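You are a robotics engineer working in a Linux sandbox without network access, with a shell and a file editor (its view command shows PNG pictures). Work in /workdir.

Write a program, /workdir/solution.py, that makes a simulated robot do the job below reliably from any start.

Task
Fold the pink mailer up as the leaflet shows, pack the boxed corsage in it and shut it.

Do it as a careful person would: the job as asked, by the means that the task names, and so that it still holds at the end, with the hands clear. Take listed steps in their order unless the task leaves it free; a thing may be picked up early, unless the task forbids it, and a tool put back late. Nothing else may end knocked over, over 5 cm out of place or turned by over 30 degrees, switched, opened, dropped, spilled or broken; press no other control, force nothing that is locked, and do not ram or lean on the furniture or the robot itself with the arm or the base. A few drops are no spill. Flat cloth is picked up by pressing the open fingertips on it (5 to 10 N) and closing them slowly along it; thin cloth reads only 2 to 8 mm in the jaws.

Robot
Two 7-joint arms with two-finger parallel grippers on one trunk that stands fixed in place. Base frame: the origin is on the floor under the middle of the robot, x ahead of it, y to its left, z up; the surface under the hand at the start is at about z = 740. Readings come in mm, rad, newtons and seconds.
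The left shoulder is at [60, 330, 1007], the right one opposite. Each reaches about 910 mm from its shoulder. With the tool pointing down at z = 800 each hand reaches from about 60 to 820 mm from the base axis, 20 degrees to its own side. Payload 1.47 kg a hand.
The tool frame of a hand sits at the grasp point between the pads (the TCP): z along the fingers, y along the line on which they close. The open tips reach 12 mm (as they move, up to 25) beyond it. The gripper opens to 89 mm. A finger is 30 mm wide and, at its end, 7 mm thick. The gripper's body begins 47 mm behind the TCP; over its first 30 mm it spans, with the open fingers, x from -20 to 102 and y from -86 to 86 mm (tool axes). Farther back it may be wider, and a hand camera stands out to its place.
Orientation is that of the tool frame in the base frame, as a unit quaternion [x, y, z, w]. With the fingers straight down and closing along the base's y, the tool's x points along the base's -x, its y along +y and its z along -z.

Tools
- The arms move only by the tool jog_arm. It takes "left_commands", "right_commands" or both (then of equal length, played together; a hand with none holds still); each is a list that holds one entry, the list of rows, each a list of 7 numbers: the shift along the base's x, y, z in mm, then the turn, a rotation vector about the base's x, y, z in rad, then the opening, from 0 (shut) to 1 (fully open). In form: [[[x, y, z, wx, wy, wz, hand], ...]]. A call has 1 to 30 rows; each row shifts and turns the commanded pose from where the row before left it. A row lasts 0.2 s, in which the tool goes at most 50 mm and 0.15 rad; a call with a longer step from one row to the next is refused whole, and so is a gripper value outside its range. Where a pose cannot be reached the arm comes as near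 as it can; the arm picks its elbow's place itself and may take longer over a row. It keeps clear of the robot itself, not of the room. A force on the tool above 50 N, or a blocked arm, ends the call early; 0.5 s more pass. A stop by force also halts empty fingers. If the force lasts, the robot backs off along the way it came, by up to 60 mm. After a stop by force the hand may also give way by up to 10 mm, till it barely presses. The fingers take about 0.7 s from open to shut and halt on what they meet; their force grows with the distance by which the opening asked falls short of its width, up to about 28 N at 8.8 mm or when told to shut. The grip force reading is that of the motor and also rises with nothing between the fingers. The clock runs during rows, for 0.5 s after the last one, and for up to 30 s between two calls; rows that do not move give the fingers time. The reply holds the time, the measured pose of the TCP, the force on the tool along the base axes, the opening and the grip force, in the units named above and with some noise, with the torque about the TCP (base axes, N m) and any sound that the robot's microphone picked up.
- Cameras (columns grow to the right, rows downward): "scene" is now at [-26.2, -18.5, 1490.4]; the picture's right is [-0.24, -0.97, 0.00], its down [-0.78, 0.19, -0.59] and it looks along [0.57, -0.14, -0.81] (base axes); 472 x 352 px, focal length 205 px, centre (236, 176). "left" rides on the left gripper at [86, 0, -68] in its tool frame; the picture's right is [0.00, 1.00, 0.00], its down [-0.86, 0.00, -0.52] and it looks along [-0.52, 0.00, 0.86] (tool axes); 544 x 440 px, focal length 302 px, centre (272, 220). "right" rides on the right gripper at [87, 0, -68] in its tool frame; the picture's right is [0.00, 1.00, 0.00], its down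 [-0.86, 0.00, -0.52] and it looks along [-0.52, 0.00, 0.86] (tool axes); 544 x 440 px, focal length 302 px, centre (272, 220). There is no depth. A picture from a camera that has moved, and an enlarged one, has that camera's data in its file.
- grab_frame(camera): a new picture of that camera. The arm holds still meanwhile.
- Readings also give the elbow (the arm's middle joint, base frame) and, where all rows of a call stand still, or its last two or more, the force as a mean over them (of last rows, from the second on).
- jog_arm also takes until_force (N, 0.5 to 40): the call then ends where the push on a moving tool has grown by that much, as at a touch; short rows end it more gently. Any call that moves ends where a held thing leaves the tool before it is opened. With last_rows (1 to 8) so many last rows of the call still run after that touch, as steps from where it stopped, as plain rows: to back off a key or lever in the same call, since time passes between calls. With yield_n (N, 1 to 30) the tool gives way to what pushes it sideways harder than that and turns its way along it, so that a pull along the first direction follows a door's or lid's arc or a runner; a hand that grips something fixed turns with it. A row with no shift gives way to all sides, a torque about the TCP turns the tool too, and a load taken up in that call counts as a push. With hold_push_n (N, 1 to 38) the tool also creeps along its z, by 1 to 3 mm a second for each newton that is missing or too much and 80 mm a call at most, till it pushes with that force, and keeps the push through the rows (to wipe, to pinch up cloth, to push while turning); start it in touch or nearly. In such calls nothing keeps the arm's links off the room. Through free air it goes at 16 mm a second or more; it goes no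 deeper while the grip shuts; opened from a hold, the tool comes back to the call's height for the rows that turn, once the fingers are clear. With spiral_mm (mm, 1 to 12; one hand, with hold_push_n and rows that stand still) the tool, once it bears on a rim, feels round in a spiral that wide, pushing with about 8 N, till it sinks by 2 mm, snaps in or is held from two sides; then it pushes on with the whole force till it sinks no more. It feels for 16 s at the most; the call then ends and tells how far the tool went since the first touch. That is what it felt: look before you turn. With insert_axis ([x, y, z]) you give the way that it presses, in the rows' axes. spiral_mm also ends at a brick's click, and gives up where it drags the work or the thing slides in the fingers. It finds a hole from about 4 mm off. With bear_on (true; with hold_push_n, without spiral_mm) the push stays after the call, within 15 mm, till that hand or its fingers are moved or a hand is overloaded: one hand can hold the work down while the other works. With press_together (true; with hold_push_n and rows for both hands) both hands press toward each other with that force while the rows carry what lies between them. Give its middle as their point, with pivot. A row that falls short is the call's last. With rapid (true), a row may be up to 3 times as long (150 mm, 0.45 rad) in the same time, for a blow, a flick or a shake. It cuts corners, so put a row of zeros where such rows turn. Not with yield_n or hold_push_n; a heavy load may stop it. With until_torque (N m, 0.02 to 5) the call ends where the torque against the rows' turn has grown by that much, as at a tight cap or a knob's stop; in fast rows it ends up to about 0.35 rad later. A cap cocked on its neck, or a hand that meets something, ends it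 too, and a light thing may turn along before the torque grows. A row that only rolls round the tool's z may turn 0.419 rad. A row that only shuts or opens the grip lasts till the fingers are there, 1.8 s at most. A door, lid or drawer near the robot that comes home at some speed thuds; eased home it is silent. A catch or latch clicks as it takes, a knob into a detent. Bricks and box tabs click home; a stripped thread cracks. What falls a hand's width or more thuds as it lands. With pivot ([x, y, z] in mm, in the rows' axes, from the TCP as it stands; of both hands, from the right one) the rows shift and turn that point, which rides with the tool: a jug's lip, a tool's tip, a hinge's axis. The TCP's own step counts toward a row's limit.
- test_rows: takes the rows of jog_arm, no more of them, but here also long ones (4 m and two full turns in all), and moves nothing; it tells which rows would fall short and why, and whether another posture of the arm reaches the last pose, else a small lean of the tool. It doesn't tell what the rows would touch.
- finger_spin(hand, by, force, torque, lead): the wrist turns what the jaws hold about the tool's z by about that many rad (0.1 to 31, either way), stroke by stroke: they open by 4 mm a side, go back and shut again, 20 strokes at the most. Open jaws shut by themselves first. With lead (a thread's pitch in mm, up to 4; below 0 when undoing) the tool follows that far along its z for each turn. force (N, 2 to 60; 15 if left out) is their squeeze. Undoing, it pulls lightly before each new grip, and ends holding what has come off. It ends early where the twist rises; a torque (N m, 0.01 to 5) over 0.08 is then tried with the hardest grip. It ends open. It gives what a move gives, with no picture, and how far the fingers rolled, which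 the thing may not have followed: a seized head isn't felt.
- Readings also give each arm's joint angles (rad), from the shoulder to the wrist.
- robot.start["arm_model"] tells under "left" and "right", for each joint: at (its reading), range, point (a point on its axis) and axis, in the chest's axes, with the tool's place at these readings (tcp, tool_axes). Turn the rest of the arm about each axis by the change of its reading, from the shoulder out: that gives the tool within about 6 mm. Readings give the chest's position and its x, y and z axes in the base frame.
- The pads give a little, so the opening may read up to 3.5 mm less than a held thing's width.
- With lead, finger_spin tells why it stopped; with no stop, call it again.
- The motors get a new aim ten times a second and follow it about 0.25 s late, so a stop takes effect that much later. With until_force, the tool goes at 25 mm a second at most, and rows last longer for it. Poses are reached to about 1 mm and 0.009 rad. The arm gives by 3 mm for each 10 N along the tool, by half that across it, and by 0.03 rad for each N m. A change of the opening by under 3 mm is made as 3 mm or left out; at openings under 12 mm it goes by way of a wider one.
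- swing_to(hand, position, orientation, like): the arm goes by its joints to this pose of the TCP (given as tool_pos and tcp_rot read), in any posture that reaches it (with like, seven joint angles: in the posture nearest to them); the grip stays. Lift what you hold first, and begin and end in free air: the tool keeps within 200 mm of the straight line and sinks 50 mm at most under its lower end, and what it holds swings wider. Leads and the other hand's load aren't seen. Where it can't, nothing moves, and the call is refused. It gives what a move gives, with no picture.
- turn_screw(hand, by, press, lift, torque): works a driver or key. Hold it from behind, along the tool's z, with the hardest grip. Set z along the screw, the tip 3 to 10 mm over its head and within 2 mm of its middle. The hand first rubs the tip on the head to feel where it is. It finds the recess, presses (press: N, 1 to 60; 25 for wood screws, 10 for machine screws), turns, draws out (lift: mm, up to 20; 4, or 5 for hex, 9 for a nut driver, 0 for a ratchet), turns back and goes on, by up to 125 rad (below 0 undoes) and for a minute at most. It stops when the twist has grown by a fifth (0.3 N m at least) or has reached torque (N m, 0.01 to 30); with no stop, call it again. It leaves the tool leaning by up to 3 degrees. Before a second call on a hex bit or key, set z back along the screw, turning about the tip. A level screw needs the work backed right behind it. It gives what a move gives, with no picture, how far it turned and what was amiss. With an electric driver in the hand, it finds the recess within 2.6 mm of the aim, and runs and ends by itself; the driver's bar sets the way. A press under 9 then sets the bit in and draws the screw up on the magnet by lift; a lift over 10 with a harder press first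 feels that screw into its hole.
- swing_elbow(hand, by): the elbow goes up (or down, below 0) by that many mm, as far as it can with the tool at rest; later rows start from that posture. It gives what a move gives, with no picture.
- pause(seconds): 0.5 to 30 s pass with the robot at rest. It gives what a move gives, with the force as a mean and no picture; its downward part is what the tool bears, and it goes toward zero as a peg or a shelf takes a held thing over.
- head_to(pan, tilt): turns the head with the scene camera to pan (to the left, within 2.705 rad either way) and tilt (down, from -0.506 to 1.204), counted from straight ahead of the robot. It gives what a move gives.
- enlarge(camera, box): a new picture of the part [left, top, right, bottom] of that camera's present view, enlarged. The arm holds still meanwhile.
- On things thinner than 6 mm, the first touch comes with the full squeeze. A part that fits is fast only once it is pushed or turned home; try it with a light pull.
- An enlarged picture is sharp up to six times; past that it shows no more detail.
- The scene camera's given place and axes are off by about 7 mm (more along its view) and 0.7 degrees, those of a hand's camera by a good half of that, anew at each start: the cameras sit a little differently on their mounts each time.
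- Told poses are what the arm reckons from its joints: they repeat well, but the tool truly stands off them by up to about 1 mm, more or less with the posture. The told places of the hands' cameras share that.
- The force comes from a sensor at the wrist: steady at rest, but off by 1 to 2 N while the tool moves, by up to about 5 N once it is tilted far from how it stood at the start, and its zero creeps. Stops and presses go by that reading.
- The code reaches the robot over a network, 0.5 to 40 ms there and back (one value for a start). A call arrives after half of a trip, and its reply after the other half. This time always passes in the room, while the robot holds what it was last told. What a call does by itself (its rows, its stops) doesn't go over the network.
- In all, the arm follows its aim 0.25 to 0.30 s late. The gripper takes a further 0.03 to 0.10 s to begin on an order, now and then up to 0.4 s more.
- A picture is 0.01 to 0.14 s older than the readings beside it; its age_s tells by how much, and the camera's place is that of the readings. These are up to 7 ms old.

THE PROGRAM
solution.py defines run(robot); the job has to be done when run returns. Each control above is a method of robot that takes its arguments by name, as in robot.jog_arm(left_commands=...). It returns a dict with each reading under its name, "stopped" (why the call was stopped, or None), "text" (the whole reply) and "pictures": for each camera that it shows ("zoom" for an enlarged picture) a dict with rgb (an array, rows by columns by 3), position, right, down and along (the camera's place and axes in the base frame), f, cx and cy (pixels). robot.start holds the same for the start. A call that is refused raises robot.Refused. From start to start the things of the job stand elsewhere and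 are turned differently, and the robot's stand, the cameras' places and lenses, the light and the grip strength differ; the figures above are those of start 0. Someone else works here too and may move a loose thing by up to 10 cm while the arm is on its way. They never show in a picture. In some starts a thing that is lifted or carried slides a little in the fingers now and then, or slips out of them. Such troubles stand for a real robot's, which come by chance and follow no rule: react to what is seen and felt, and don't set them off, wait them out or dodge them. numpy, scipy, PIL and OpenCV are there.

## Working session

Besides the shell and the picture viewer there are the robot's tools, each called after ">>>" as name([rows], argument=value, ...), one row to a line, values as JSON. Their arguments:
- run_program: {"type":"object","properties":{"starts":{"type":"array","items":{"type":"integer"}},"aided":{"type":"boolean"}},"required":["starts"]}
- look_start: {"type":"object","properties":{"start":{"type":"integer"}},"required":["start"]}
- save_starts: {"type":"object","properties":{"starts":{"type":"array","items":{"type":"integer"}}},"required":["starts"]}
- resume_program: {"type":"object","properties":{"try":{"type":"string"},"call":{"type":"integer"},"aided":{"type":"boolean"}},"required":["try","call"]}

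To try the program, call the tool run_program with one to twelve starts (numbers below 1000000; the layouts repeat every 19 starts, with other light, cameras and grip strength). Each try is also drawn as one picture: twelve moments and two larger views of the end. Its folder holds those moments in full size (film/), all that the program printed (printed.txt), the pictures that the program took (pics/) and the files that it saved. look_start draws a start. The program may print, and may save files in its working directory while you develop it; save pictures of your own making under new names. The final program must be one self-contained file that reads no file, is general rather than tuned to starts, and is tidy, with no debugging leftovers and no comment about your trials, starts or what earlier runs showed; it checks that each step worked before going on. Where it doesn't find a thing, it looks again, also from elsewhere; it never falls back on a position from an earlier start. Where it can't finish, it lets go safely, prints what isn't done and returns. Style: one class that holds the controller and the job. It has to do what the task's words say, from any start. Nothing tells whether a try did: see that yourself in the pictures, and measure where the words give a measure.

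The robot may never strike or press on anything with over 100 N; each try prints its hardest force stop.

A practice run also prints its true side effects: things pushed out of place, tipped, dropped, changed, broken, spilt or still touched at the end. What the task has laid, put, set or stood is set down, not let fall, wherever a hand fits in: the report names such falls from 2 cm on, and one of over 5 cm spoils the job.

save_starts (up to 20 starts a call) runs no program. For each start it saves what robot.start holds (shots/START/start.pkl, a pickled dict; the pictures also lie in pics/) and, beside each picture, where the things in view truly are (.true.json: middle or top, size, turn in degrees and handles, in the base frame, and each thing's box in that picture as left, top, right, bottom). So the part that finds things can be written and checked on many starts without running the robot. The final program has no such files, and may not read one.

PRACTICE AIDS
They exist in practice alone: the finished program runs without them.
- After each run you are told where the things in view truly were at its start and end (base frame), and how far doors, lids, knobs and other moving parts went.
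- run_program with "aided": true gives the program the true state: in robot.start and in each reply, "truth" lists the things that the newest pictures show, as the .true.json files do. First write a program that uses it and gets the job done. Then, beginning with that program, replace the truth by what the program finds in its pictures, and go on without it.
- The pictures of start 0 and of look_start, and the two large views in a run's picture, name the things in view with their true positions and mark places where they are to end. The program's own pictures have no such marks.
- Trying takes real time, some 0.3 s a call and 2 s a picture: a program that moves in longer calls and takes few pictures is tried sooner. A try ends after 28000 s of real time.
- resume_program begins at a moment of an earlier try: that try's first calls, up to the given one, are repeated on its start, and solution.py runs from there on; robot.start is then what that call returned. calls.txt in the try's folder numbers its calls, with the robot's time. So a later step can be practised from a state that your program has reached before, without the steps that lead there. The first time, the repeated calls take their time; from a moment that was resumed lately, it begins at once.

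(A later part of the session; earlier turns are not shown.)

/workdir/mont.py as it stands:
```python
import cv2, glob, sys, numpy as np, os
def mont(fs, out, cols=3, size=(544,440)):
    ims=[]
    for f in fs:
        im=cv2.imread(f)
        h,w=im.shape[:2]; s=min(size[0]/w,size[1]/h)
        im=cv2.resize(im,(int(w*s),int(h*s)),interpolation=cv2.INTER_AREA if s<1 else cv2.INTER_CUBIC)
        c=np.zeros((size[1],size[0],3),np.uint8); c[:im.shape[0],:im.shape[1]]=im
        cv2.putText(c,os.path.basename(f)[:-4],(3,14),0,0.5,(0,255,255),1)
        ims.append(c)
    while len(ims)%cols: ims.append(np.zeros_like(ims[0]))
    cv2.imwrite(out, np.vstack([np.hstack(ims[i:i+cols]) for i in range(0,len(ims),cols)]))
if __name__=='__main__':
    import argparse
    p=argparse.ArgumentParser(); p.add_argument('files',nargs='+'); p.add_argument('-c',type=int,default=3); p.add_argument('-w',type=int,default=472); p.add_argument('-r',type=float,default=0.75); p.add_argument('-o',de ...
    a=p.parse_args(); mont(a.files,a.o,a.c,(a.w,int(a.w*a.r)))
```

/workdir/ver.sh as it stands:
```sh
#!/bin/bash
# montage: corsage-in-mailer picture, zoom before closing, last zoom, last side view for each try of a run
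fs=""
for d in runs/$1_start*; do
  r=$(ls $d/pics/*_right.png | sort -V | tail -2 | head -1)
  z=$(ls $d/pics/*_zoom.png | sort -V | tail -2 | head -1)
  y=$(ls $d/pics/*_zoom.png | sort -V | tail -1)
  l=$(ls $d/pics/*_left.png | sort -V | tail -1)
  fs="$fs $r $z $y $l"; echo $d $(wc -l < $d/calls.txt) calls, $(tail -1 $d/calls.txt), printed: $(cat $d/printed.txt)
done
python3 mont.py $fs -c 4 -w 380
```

```bash
cd /workdir && sed -n 881,1320p solution.py
```

```text
        self.flick(side, NAME[side] + ' inner wall', (-24, side * 216.5), (0, side), 0, 6.5, path, fold() + leave(), 64)
        self.fold_until(side, NAME[side] + ' outer wall', 22, fold, leave, 0.5)

    def rolling(self, side):
        """The shut fingers tip the inner wall over; then they open and go down astride the outer wall."""
        points = [(*polar(35, 115), 0), *[(*polar(angle, 90), 0) for angle in (42, 55, 70, 85, 95)]]
        points += [(*polar(angle, 34, 60.7), width) for angle, width in
                   ((120, 0), (135, 0), (135, 17), (135, 34), (135, 34), (150, 34), (165, 34), (180, 34))]
        way = [self.finger(side, x + 7, z, 12, width, -1) for x, z, width in points]
        return way + [self.finger(side, x, z, lean, 34, 1) for x, z, lean in ((4, 48, 8), (2.5, 38, 3), (2, 28, 0))]

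    def seat(self, side, u, z, width, pitch=36, out=0.0):
        """The jaws astride a side wall, pitched so far that the palm can reach its top."""
        return self.at(vec(u, side * (EAR_V + out), z), hand(side, pitch=pitch), width)

    def seating(self, side):
        return [self.seat(side, 8, 31, 34, 24, -12)] + [self.seat(side, 28, 31, width, out=out) for width, out in
                                                        ((34, -12), (28, -8), (20, -4), (14, -2))]

    def side_over(self, side, first):
        """Rolls the inner wall over the ears and pinches it against the outer wall."""
        self.enter(side, [self.finger(side, 115, 125, 12, 0, -1), *self.rolling(side), *self.seating(side),
                          self.clasp(side, 10, 0), self.clasp(side, 85, 0), self.clasp(side, 110, 0, 90)])
        self.look(side)
        way = self.rolling(side)
        self.go(side, *way[:-4])
        if first:
            self.bear(-side, 23, vec(-1.5, -side * 5, 0), 14)
        self.go(side, *way[-4:])
        self.go(side, *self.seating(side), *[self.seat(side, 28, 31, 0)] * 18)
        if first:
            self.ease(-side, 1.5)
        if self.reading[NAME[side] + '_opening'] > 15:
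            raise RuntimeError(f'the {NAME[side]} inner wall is jammed')

    def lean_on(self, side, load, most, width=None):
        """Moves a hand that is in touch toward feeling this force, sinking by no more than most."""
        miss = load - self.force(side)
        sink = np.clip(0.3 * miss[2], -3, most)
        shift = vec(-0.3 * sink, side * 0.5 * sink, -sink) - np.clip(0.3 * miss, -2, 2) * vec(1, 1, 0)
        return self.go(side, *[self.here(side, shift * part, width) for part in (0.5, 0.9, 1)], step=5)

    def latch(self, side):
        """Presses the top of a pinched wall down with the palm, while the inner finger works its tabs into their slots."""
        idle, heard = self.force(side), self.clicks
        middle = self.tip(side)[1]

        def pad(z, roll, width):
            return self.at(vec(28, middle - side * 4.5, z), rot('x', side * roll) @ hand(side, pitch=36), width, vec(0, -side, 0))

        self.go(side, *[pad(31, 0, 13)] * 2, pad(31, 5, 19), *[pad(31, 10, 25)] * 2, pad(20, 10, 25), step=4)
        self.lean_on(side, idle + vec(0, -side * 2, 18), 5)
        for push, out, most, width in ((18, 3, 3, 18), (28, 4, 4, 18), (30, 3, 3, 18), (32, 0, 2, 13), (33, 0, 2, 27),
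                                       (34, 0, 2, 13), (36, 0, 2, 27), (37, 0, 2, 13), (38, 0, 2, 27)):
            stopped = self.lean_on(side, idle + vec(0, -side * out, push), most, width)
            if stopped or self.clicks > heard:
                break
        for _ in range(5 * (self.clicks > heard)):
            stopped = self.lean_on(side, idle + vec(0, -side * 2, 33), 2.5, 20)
            if stopped or self.force(side)[2] > idle[2] + 26:
                break
        self.go(side, pad(27, 10, 25), pad(31, 5, 19), pad(31, 0, 13), *[self.seat(side, 28, 31, 0, out=side * middle - EAR_V)] * 5)
        return self.clicks > heard

    def side_wall(self, side, first):
        self.side_up(side)
        if first:
            self.pinch_ears(-side)
        self.side_over(side, first)
        if not any(self.latch(side) for _ in range(3)):
            raise RuntimeError(f'the tabs of the {NAME[side]} wall are not in their slots')
        self.fold.update({NAME[side] + part: 90.0 for part in (' outer wall', ' wall top', ' inner wall', ' front ear', ' back ear')})
        self.fold.update({'front wall': 90.5, 'back wall': 89.0})
        self.go(side, *[self.here(side, width=30)] * 2, self.clasp(side, 33, 22), self.clasp(side, 10, 22), *[self.clasp(side, 10, 0)] * 5)

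    def clasp(self, side, z, width, out=0.0):
        """The jaws astride the middle of a finished side wall."""
        return self.at(vec(-12, side * (EAR_V + out), z), hand(side, pitch=18), width)

    def carry(self, side, x, y):
        """Slides the mailer to another place and squares it, by the wall that this hand pinches."""
        (position, axes, width), goal = self.here(side), vec(x, y, TABLE)
        way = []
        for part in (0.1, 0.3, 0.5, 0.7, 0.9, 1, 1):
            turn = rot('z', -self.heading * part)
            way.append((self.origin + (goal - self.origin) * part + turn @ (position - self.origin), turn @ axes, width))
        self.go(side, *way)
        self.origin, self.axes = goal, np.eye(3)

    def keep(self, side):
        """Holds the mailer down by the wall that this hand pinches."""
        self.bear(side, 20, vec(-2, side * 3, 0))

    def take_wall(self, side):
        self.enter(side, [self.clasp(side, 110, 40, 60), self.clasp(side, 70, 40), self.clasp(side, 10, 26),
                          self.clasp(side, 85, 30), self.clasp(side, 110, 30, 90)])
        self.look(side)
        self.go(side, self.clasp(side, 75, 40), self.clasp(side, 40, 26), self.clasp(side, 10, 26), *[self.clasp(side, 10, 0)] * 5)
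        self.keep(side)

    def leave_wall(self, side):
        self.ease(side, 0.5)
        self.go(side, *[self.here(side, width=30)] * 2, self.clasp(side, 85, 30), self.clasp(side, 110, 30, 90))

    # ------------------------------------------------------------------ lid

    @property
    def lid(self):
        """How far the lid stands forward of upright."""
        return self.fold['lid'] + self.fold['back wall'] - 90

    def lid_back(self, side):
        """Bends the lid back, out of the way of the second side wall."""
        def tip(angle, gap=0.0):
            point = vec(HALF_U + 85 * sin(angle) - (8 + gap) * cos(angle), side * 40, 60.5 + 85 * cos(angle) + (8 + gap) * sin(angle))
            return self.at(point, hand(side, 8, pitch=36 - angle / 4))

        def entry():
            return self.at(vec(-10, side * 150, 170), hand(side, 8, pitch=20))

        def bend():
            return [tip(-5, 25), *[tip(angle) for angle in (-5, 8, 22, 36, 48, 48, 48, 25)], tip(0, 20), entry()]

        self.enter(side, [entry(), *bend()])
        self.look(side, 'lid')
        for _ in range(3):
            self.go(side, *bend())
            self.look(side, 'lid')
            if self.lid < -9:
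                return
        raise RuntimeError('the lid stands in the way of the side wall')

    def tuck(self, side):
        """Pinches the tuck and creases it by tilting the hand one way while it takes the lid the other way."""
        def pose(angle, fold, width, along=14.0, v=35.0):
            return self.at(on_tuck(angle, fold, along, side * v), hand(side, 12, 90, angle + fold), width)

        def fold():
            lid, tuck = self.lid, self.fold['tuck flap']
            way = [pose(lid, tuck, 50, 20, 120), pose(lid, tuck, 50), *[pose(lid, tuck, 0)] * 5]
            return way + [pose(lid + (-58 - lid) * part, tuck + (112 - tuck) * part, 0) for part in np.linspace(0, 1, 9)]

        def leave():
            return [pose(-45, 85, 0), pose(-32, 60, 0), *[pose(-32, 60, 40)] * 3, pose(-32, 60, 40, 30, 160)]

        self.enter(side, [pose(-15, 0, 60, 20, 170), *fold(), *leave()])
        self.look(side, 'lid', 'tuck flap')
        self.fold_until(side, 'tuck flap', 40, fold, leave, 0.5, 'lid')

    def wing(self, side):
        """Sweeps a wing round with the shut fingers; the lid gives way meanwhile, first forward and then back."""
        def tip(angle, radius=37.0, gap=0.0, load=1.0):
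            v = WING_V + radius * cos(angle) + (1.5 + gap) * sin(angle) + 3
            inward = radius * sin(angle) - (1.5 + gap) * cos(angle) - 7 * np.clip(3 * cos(angle), -1, 1)
            point = on_lid(self.lid + 13 * load * cos(angle), 54, side * v, inward)
            return self.at(point, hand(side, 78, 90, self.lid))

        def fold():
            return [tip(0, 85, 18, 0), tip(0, 37, 14, 0)] + [tip(angle) for angle in (*range(0, 151, 15), 158, 158)]

        def leave():
            return [tip(130), tip(105), tip(80, load=0), tip(50, 50, 10, 0), tip(20, 110, 0, 0)]

        self.enter(side, [tip(20, 110, 10, 0), *fold(), *leave(), self.clasp(side, 130, 0, 100)])
        self.look(side, 'lid')
        self.fold_until(side, NAME[side] + ' lid wing', SQUARE, fold, leave, 7)

    def level(self, side, height, out=0.0):
        """The hand lying level beside the mailer, with the edge of its shut fingers over the top of a side wall."""
        return self.at(vec(5, side * (88.5 + out), WALL + CARD + 15 + height), hand(side, 86, 90))

    def side_view(self, side):
        """Looks at the lid from the side, where its angle shows, with the other hand out of the way."""
        self.park(-side)
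        self.enter(side, [self.level(side, 45, 130), self.level(side, 1)])
        self.look(side, 'lid')

    def steady(self, side):
        """Holds the mailer down by the top of a side wall, clear of the lid."""
        self.go(side, self.level(side, 25, 15))
        self.look(side)
        self.go(side, self.level(side, 6), self.level(side, 1))
        self.bear(side, 22, vec(0, 0, 0))

    def shut(self, side):
        """Draws the lid down with the far finger and steers the tuck in behind the front wall with the near one.
        Leaves off if the other hand loses its hold or the lid catches; tells whether the lid went home."""
        def hook(angle, along, pitch, width=FULL, gap=0.0):
            return self.at(on_lid(angle, along, side * 15, -1.5 - gap), hand(side, 0, 90, pitch), width, vec(1, 0, 0))

        def die(angle, fold, along, down):
            far, near = on_lid(angle, along, 0, -1.5), on_tuck(angle, fold, down, 0, -1.5)
            chord = far - near
            return hook(angle, along, np.degrees(np.arctan2(chord[2], chord[0])), np.linalg.norm(chord))

        def press(height):
            return self.at(vec(-35, side * 15, WALL + 3 + height), hand(side, 5, 90))

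        def draw():
            return [hook(self.lid, 140, -8, gap=8), hook(self.lid, 97, -8, gap=8)] + [
                hook(angle, np.interp(angle, (10, 50), (97, 84)), np.interp(angle, (20, 50), (-8, -26)))
                for angle in range(-20, 51, 10) if angle > self.lid]

        def steer():
            return [die(50, 35, 76, 44), die(50, 50, 70, 42), die(51, 70, 70, 42), die(52, 85, 70, 42), die(53, 100, 70, 42),
                    die(54, 114, 70, 42), die(58, 114, 70, 41), die(62, 112, 70, 38), die(67, 110, 70, 34), die(72, 106, 70, 30)]

        def close():
            return [die(75, 95, 70, 22), hook(78, 70, 0, 52), hook(80, 72, -14, 40), hook(84, 76, -14, 30), hook(88, 80, -12, 24),
                    press(4), press(3)]

        away = self.at(vec(-20, side * 160, 170), hand(side, 10, 90))
        self.enter(side, [hook(-25, 180, -5, gap=-10), *draw(), *steer(), *close(), press(30), away])
        self.look(side)
        way, idle, home = draw(), self.force(side), False
        for part in [way[first:first + 2] for first in range(0, len(way), 2)] + [steer(), close()]:
            if self.tip(-side)[2] < WALL + 10 or np.linalg.norm(self.force(side) - idle) > 9:
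                self.go(side, self.here(side, (0, 0, 230 - self.tip(side)[2])))
                break
            self.go(side, *part)
        else:
            self.go(side, press(-5), step=2, until_force=5)
            home = self.tip(side)[2] < WALL + 4.5
            if home:
                self.fold['tuck flap'] = 88.0
                self.wait(6)
            self.go(side, press(30))
        self.go(side, away)
        self.ease(-side)
        self.go(-side, self.level(-side, 20, 30))
        self.wait(3)
        return home

    def finish(self):
        """Shuts the lid, after folding again any wing that has been bent outward."""
        self.side_view(LEFT)
        for side in NAME:
            if self.fold[NAME[side] + ' lid wing'] < SQUARE:
                self.take_wall(-side)
                self.wing(side)
                self.leave_wall(-side)
                self.side_view(LEFT)
        for _ in range(4):
            self.steady(LEFT)
            home = self.shut(RIGHT)
            self.side_view(LEFT)
            if home and self.lid > 76:
                return
        raise RuntimeError('the lid does not stay shut')

    # ------------------------------------------------------------------ corsage

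    def over_floor(self, side, height, u=-7.0, v=0.0, width=0.0):
        """The hand that holds the corsage, squared to the mailer."""
        position, axes, _ = self.at(vec(u, side * v, height), hand(side, yaw=90), CORSAGE[1])
        return position, axes, width

    def pick(self, side, place, angle):
        """Takes the corsage by its long sides and brings it over the mailer; tells whether it is held there."""
        def over(height, width):
            return vec(*place[:2], place[2] + height + reach(min(width, CORSAGE[1]))), rot('z', angle) @ DOWN, width

        def bring():
            return [over(35, 0)] + [self.over_floor(side, *point) for point in ((40, -20, 200), (92, -52, 165), (92, -52), (92,))]

        def stays(shift, turn):
            nonlocal place, angle
            found = self.spot_corsage(self.picture(NAME[side]), place, 40)
            if not found:
                return False
            moved, turned = np.linalg.norm(found[0] - place), (found[1] - angle + 90) % 180 - 90
            place, angle = found[0], angle + turned
            return moved < shift and abs(turned) < turn

        packed = self.within(place, HALF_U, HALF_V)
        wide = 66 if packed else 80
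        if packed:
            self.go(side, over(130, wide))
        else:
            if self.over_mailer(side):
                self.go(side, self.over_floor(side, 150, -52, 200, wide))
            self.enter(side, [over(150, wide), over(19, wide), *bring(), self.over_floor(side, 28), self.over_floor(side, 130, -45)])
        for height, shift, turn in ((55, 30, 25), (19, 8, 8)):
            if not stays(shift, turn) or self.go(side, over(height, wide), **dict(until_force=6) if height < CORSAGE[2] else {}):
                break
        else:
            self.go(side, *[over(19, 0)] * 5)
            if self.holds_corsage(side):
                self.go(side, *bring()[:1 if packed else 3])
            if self.holds_corsage(side) and not packed:
                self.look(side)
                self.go(side, *bring()[3:])
            if self.holds_corsage(side):
                return True
        self.withdraw(side, wide)
        return False

    def withdraw(self, side, width):
        """Opens the fingers and raises the hand, keeping clear of the lid."""
        u, _, z = self.tip(side)
        self.go(side, *[self.here(side, width=width)] * 3, self.here(side, (0, 0, max(0, 85 - z)), width),
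                self.here(side, ((-45 - u) * self.over_mailer(side), 0, 135 - z), width))

    def over_mailer(self, side):
        return self.within(self.measured(side)[0], HALF_U + 10, HALF_V + 40)

    def holds_corsage(self, side):
        return abs(self.reading[NAME[side] + '_opening'] - CORSAGE[1]) < 6

    def within(self, place, u, v):
        return all(np.abs(self.local(place)[:2]) < (u, v))

    def set_down(self, side):
        """Lowers the corsage onto the middle of the floor, wherever it has slid to in the fingers."""
        held = self.world(self.tip(side) - (0, 0, 19))
        place, _ = self.spot_corsage(self.picture(NAME[side]), held, 30, self.heading - 90, 5) or (held, 0)
        v = np.clip(side * (self.tip(side) - self.local(place))[1], -30, 30)
        self.go(side, self.over_floor(side, self.tip(side)[2], v=v))
        self.go(side, self.over_floor(side, 10, v=v), step=3, until_force=4)
        if self.tip(side)[2] > 45:
            raise RuntimeError('the corsage does not go into the mailer')
        self.withdraw(side, 62)

    def pack(self, side):
        """Looks from above one part of the table after another, till the corsage is seen in the middle of the mailer."""
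        for x, y, yaw in 2 * ((20, 300, 0), (120, 330, 50), (-40, 60, 90), (60, 430, 90), (160, 180, 30)):
            self.enter(side, [(self.origin + (x, side * y, 250), hand(side, yaw=yaw), FULL)])
            for _ in range(4):
                found = self.find_corsage(side)
                if not found:
                    break
                if self.within(found[0], 17, 24):
                    return
                if self.pick(side, *found):
                    self.set_down(side)
            self.go(side, self.here(side, (0, 0, max(0, 200 - self.tip(side)[2]))))
        raise RuntimeError('the corsage is not in the mailer')

    # ------------------------------------------------------------------ the job

    def park(self, side):
        y = max(self.world((60, 0, 0))[1] + side * 300, -265)
        self.enter(side, [(vec(430, y, self.origin[2] + 250), hand(side, yaw=50), FULL)])

    def views(self, side):
        """Pictures of the flat blank from one hand, turned three ways."""
        way = []
        for yaw, u, height in ((35, 60, 240), (135, 60, 240), (85, -20, 170)):
            axes = hand(side, yaw=yaw)
            place = self.world((u, 0, height)) + axes[:, 0] * 60 + vec(0, side * 30, 0)
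            way.append((np.clip(place, (330, 50 if side == LEFT else -200, 0), (520, 400 if side == LEFT else 150, 2000)), axes, FULL))
        self.enter(side, way)
        pictures = []
        for point in way:
            self.go(side, point)
            pictures.append(self.picture(NAME[side]))
        self.park(side)
        return pictures

    def survey(self):
        """Finds the flat blank, and learns from many views of it how the cameras sit on their mounts."""
        slack = np.pad((30, 30, 10), (0, 3 + len(HINGES)))
        for pan in (0.22, 0.22, 0.6, -0.2):
            self.call('head_to', pan=pan, tilt=1.0)
            self.scene = self.picture('scene')
            self.adopt(self.search(self.scene, self.shape * (slack == 0) + np.pad((420, 80), (0, len(slack) - 2)), 330, 75, 15))
            self.park(LEFT)
            self.park(RIGHT)
            view = self.zoom(self.world((70, 0, 0)), 85)
            self.adopt(self.fit([view], self.shape, slack, (15, 10, 6, 3)))
            if self.agreement([view], self.shape) > 0.35:
                views = [*self.views(LEFT), *self.views(RIGHT), self.zoom(self.world((70, 0, 0)), 85)]
                shape = self.fit(views, self.shape, slack, (25, 18, 12, 8, 5, 3, 2))
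                if self.agreement(views, shape) > 0.6:
                    return self.adopt(self.fit(views, shape, slack, (8, 5, 3, 2, 2), learn=True))
        raise RuntimeError('the flat blank is not to be seen')

    def let_go(self):
        """Puts down what is carried, opens the fingers and raises both hands, the one that holds the mailer last."""
        self.overloads = 0
        for side in (-self.holder, self.holder):
            self.ease(side, 0.5)
            if self.holds_corsage(side) and self.width[side] == 0:
                self.go(side, self.here(side, (0, 0, 15 - self.tip(side)[2])), step=3, until_force=4)
            width = min(self.reading[NAME[side] + '_opening'] + 30, FULL)
            self.go(side, *[self.here(side, width=width)] * 3, self.here(side, (0, 0, max(0, 190 - self.tip(side)[2])), width))

    def fold_up(self):
        """Follows the leaflet: front and back wall, ears, side walls, then the lid's tuck and wings."""
        self.survey()
        x = self.table_edge() + 132
        self.drag(x, np.interp(x, (385, 467), (185, 20)))
        self.hold(LEFT, 22, 30, 30, pull=4)
        self.front_wall(RIGHT)
        self.back_wall(RIGHT)
        self.let_up(LEFT)
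        self.hold(LEFT, 0, 135, 20, 40)
        self.back_over(RIGHT)
        self.let_up(LEFT)

        self.tow(RIGHT, 430, 210)
        self.hold(RIGHT, -14, 142, 20, 0, 85)
        self.ears(LEFT)
        self.straddle(LEFT)
        self.let_up(RIGHT)
        self.ears(RIGHT)

        self.side_wall(RIGHT, first=True)
        self.free_ears(LEFT)
        self.carry(RIGHT, 415, 138)
        self.keep(RIGHT)
        self.lid_back(LEFT)
        self.side_wall(LEFT, first=False)
        self.keep(LEFT)
        self.leave_wall(RIGHT)

        self.tuck(RIGHT)
        self.wing(RIGHT)
        self.take_wall(RIGHT)
        self.leave_wall(LEFT)
        self.wing(LEFT)
        self.leave_wall(RIGHT)

    def run(self):
        steps = {'folding the mailer': self.fold_up,
                 'packing the corsage': lambda: self.pack(RIGHT),
                 'shutting the mailer': self.finish}
        for number, step in enumerate(steps.values()):
            try:
                step()
            except (RuntimeError, ValueError, self.robot.Refused) as reason:
                print(f'Not done: {", ".join(list(steps)[number:])} ({reason}).')
                self.let_go()
                return


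def run(robot):
    MailerJob(robot).run()
```

```bash
cd /workdir && ./ver.sh 101; cmp solution.py /tmp/sol_before.py && echo unchanged; ls runs/101_start760; head -3 runs/101_start760/calls.txt; grep -i -h -E "stop|limit|thud|slip" runs/099*/calls.txt runs/100*/calls.txt runs/101*/calls.txt | head
```

```text
runs/101_start760 342 calls, 342 560.3 s grab_frame, printed:
runs/101_start765 321 calls, 321 541.7 s grab_frame, printed:
runs/101_start767 321 calls, 321 526.7 s grab_frame, printed:
runs/101_start768 334 calls, 334 549.1 s grab_frame, printed:
runs/101_start773 323 calls, 323 535.5 s grab_frame, printed:
runs/101_start775 321 calls, 321 547.3 s grab_frame, printed:
runs/101_start776 326 calls, 326 535.0 s grab_frame, printed:
unchanged
calls.txt
film
film.png
pics
printed.txt
solution.py
1 1.3 s head_to
2 1.4 s grab_frame
3 3.9 s jog_arm
```

View /workdir/pics/z.png

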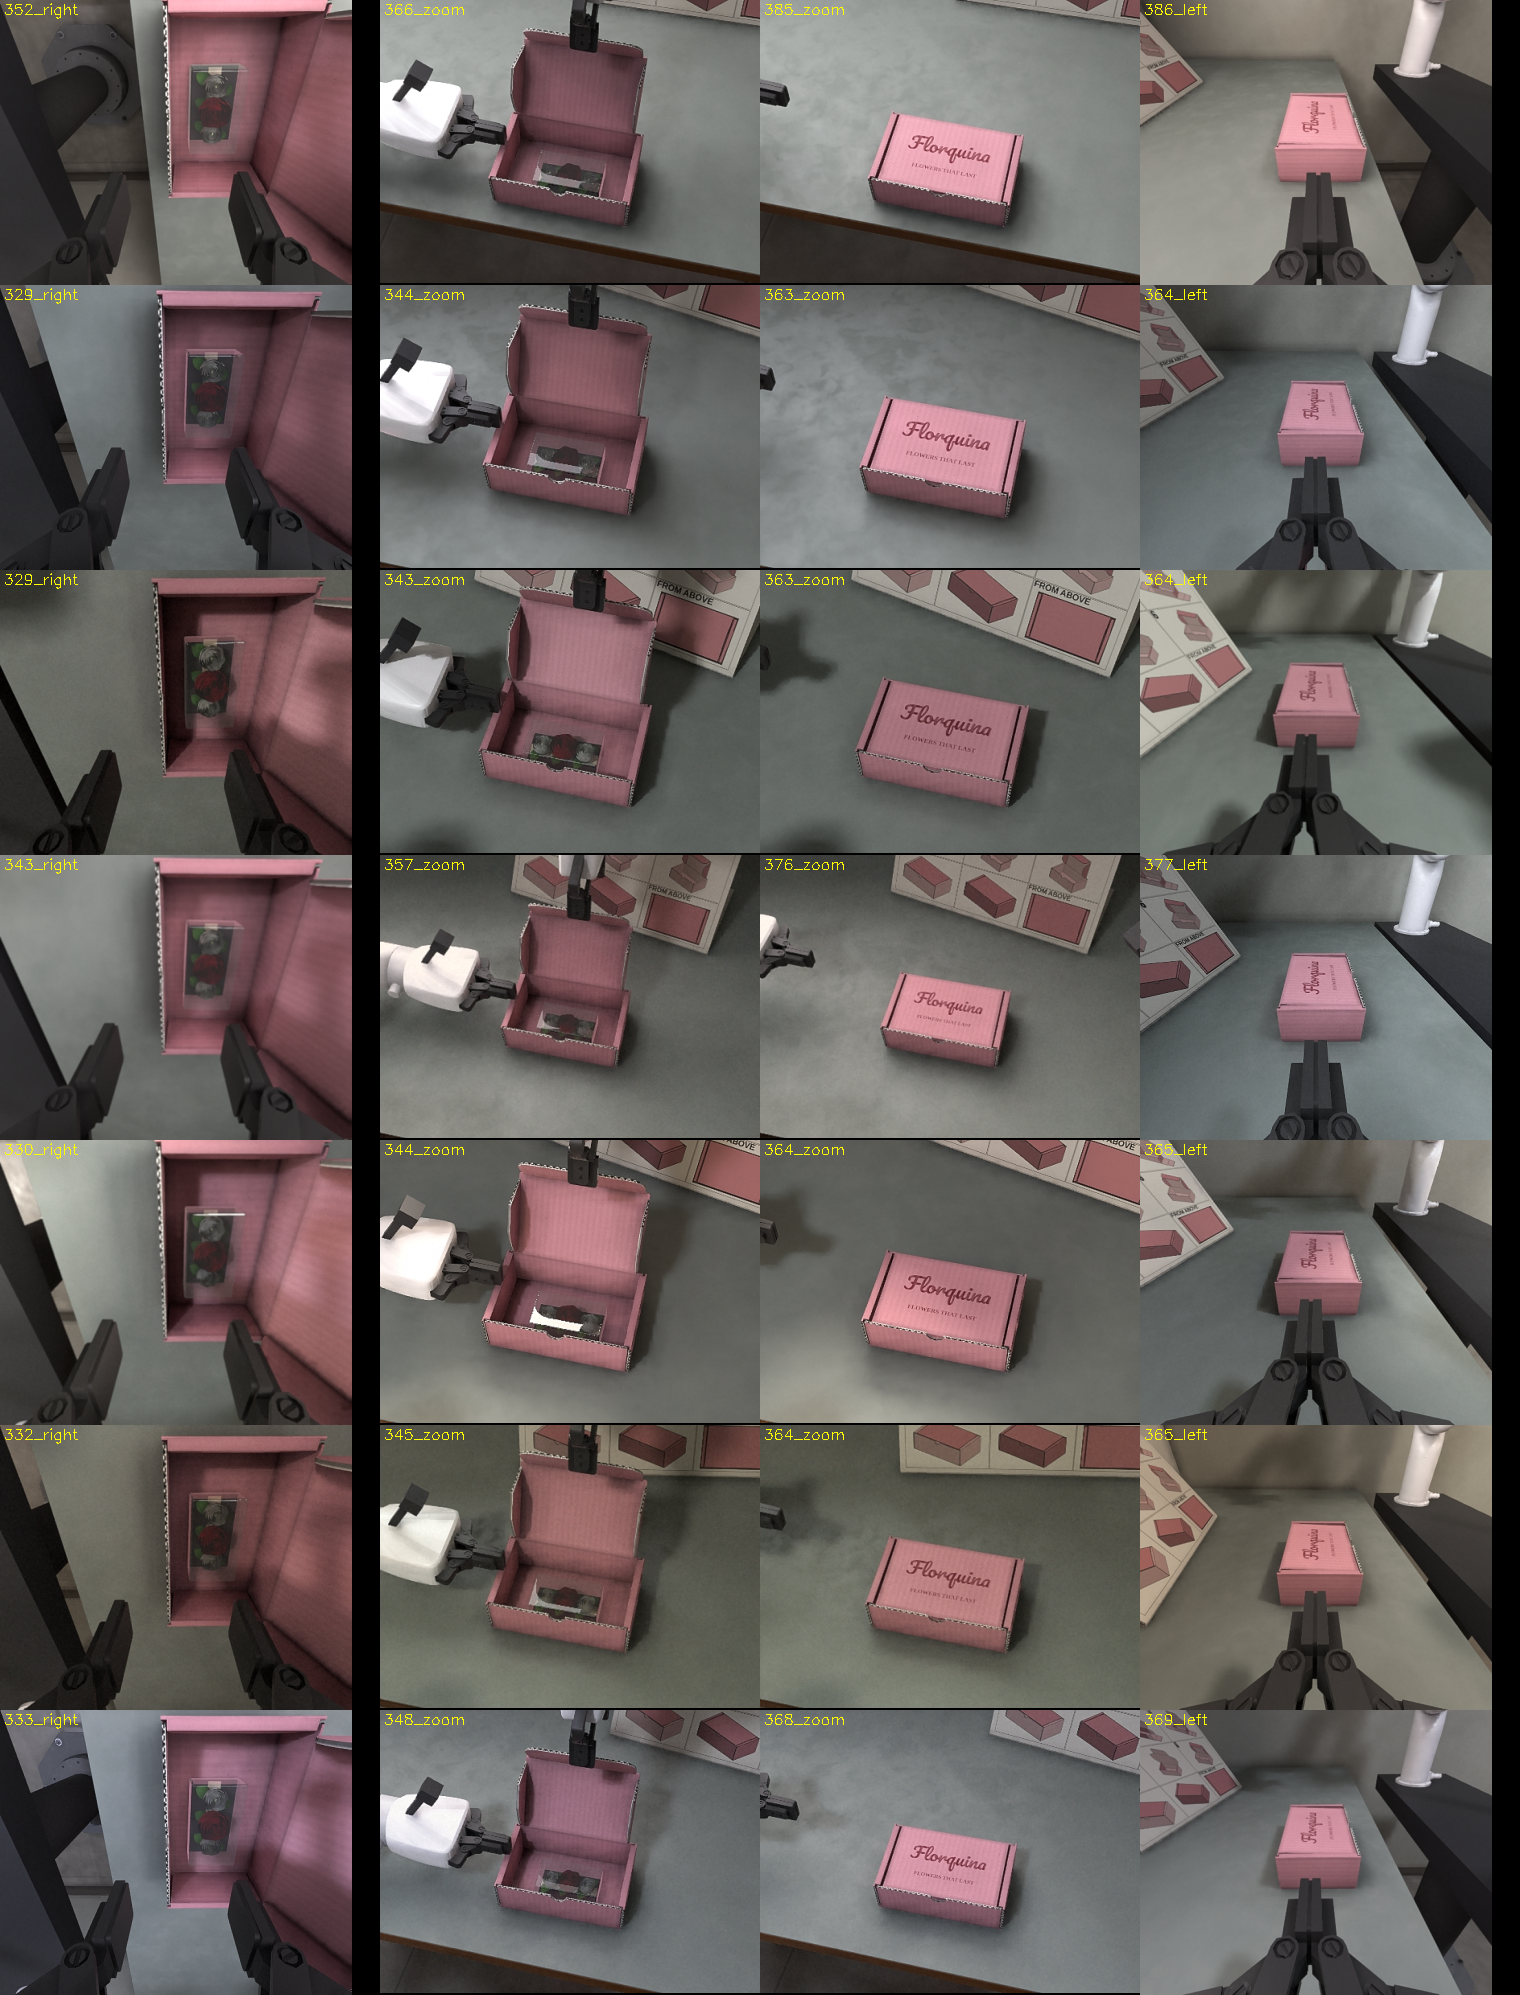

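```bash
cd /workdir && for d in runs/099_start* runs/100_start* runs/101_start*; do echo -n "$d: "; ls $d/pics/*.png | sort -V | tail -24 | sed -E 's/.*_(.)[a-z]*\.png/\1/' | tr -d '\n'; echo; done; for d in runs/099_start* runs/100_start* runs/101_start*; do cmp -s $d/solution.py solution.py || echo "differs $d"; done; echo checked
```

```text
runs/099_start761: rzrzrzlzlrrrzrrrzlzlzrzl
runs/099_start762: rzrzrzlzlrrrzrrrzlzlzrzl
runs/099_start763: rzrzrzlzlrrrzrrrzlzlzrzl
runs/099_start764: rzrzrzlzlrrrzrrrzlzlzrzl
runs/099_start766: rzrzrzlzlrrrzrrrzlzlzrzl
runs/099_start769: rzrzrzlzlrrrzrrrzlzlzrzl
runs/100_start770: rzrzrzlzlrrrzrrrzlzlzrzl
runs/100_start771: rzrzrzlzlrrrzrrrzlzlzrzl
runs/100_start772: rzrzrzlzlrrrzrrrzlzlzrzl
runs/100_start774: rzrzrzlzlrrrzrrrzlzlzrzl
runs/100_start777: rzrzrzlzlrrrzrrrzlzlzrzl
runs/100_start778: rzrzrzlzlrrrzrrrzlzlzrzl
runs/101_start760: rzrzrzlzlrrrzrrrzlzlzrzl
runs/101_start765: rzrzrzlzlrrrzrrrzlzlzrzl
runs/101_start767: rzrzrzlzlrrrzrrrzlzlzrzl
runs/101_start768: rzrzrzlzlrrrzrrrzlzlzrzl
runs/101_start773: zrzrzlzlrzrrzrrrzlzlzrzl
runs/101_start775: rzrzrzlzlrrrzrrrzlzlzrzl
runs/101_start776: rzrzrzlzlrrrzrrrzlzlzrzl
checked
```

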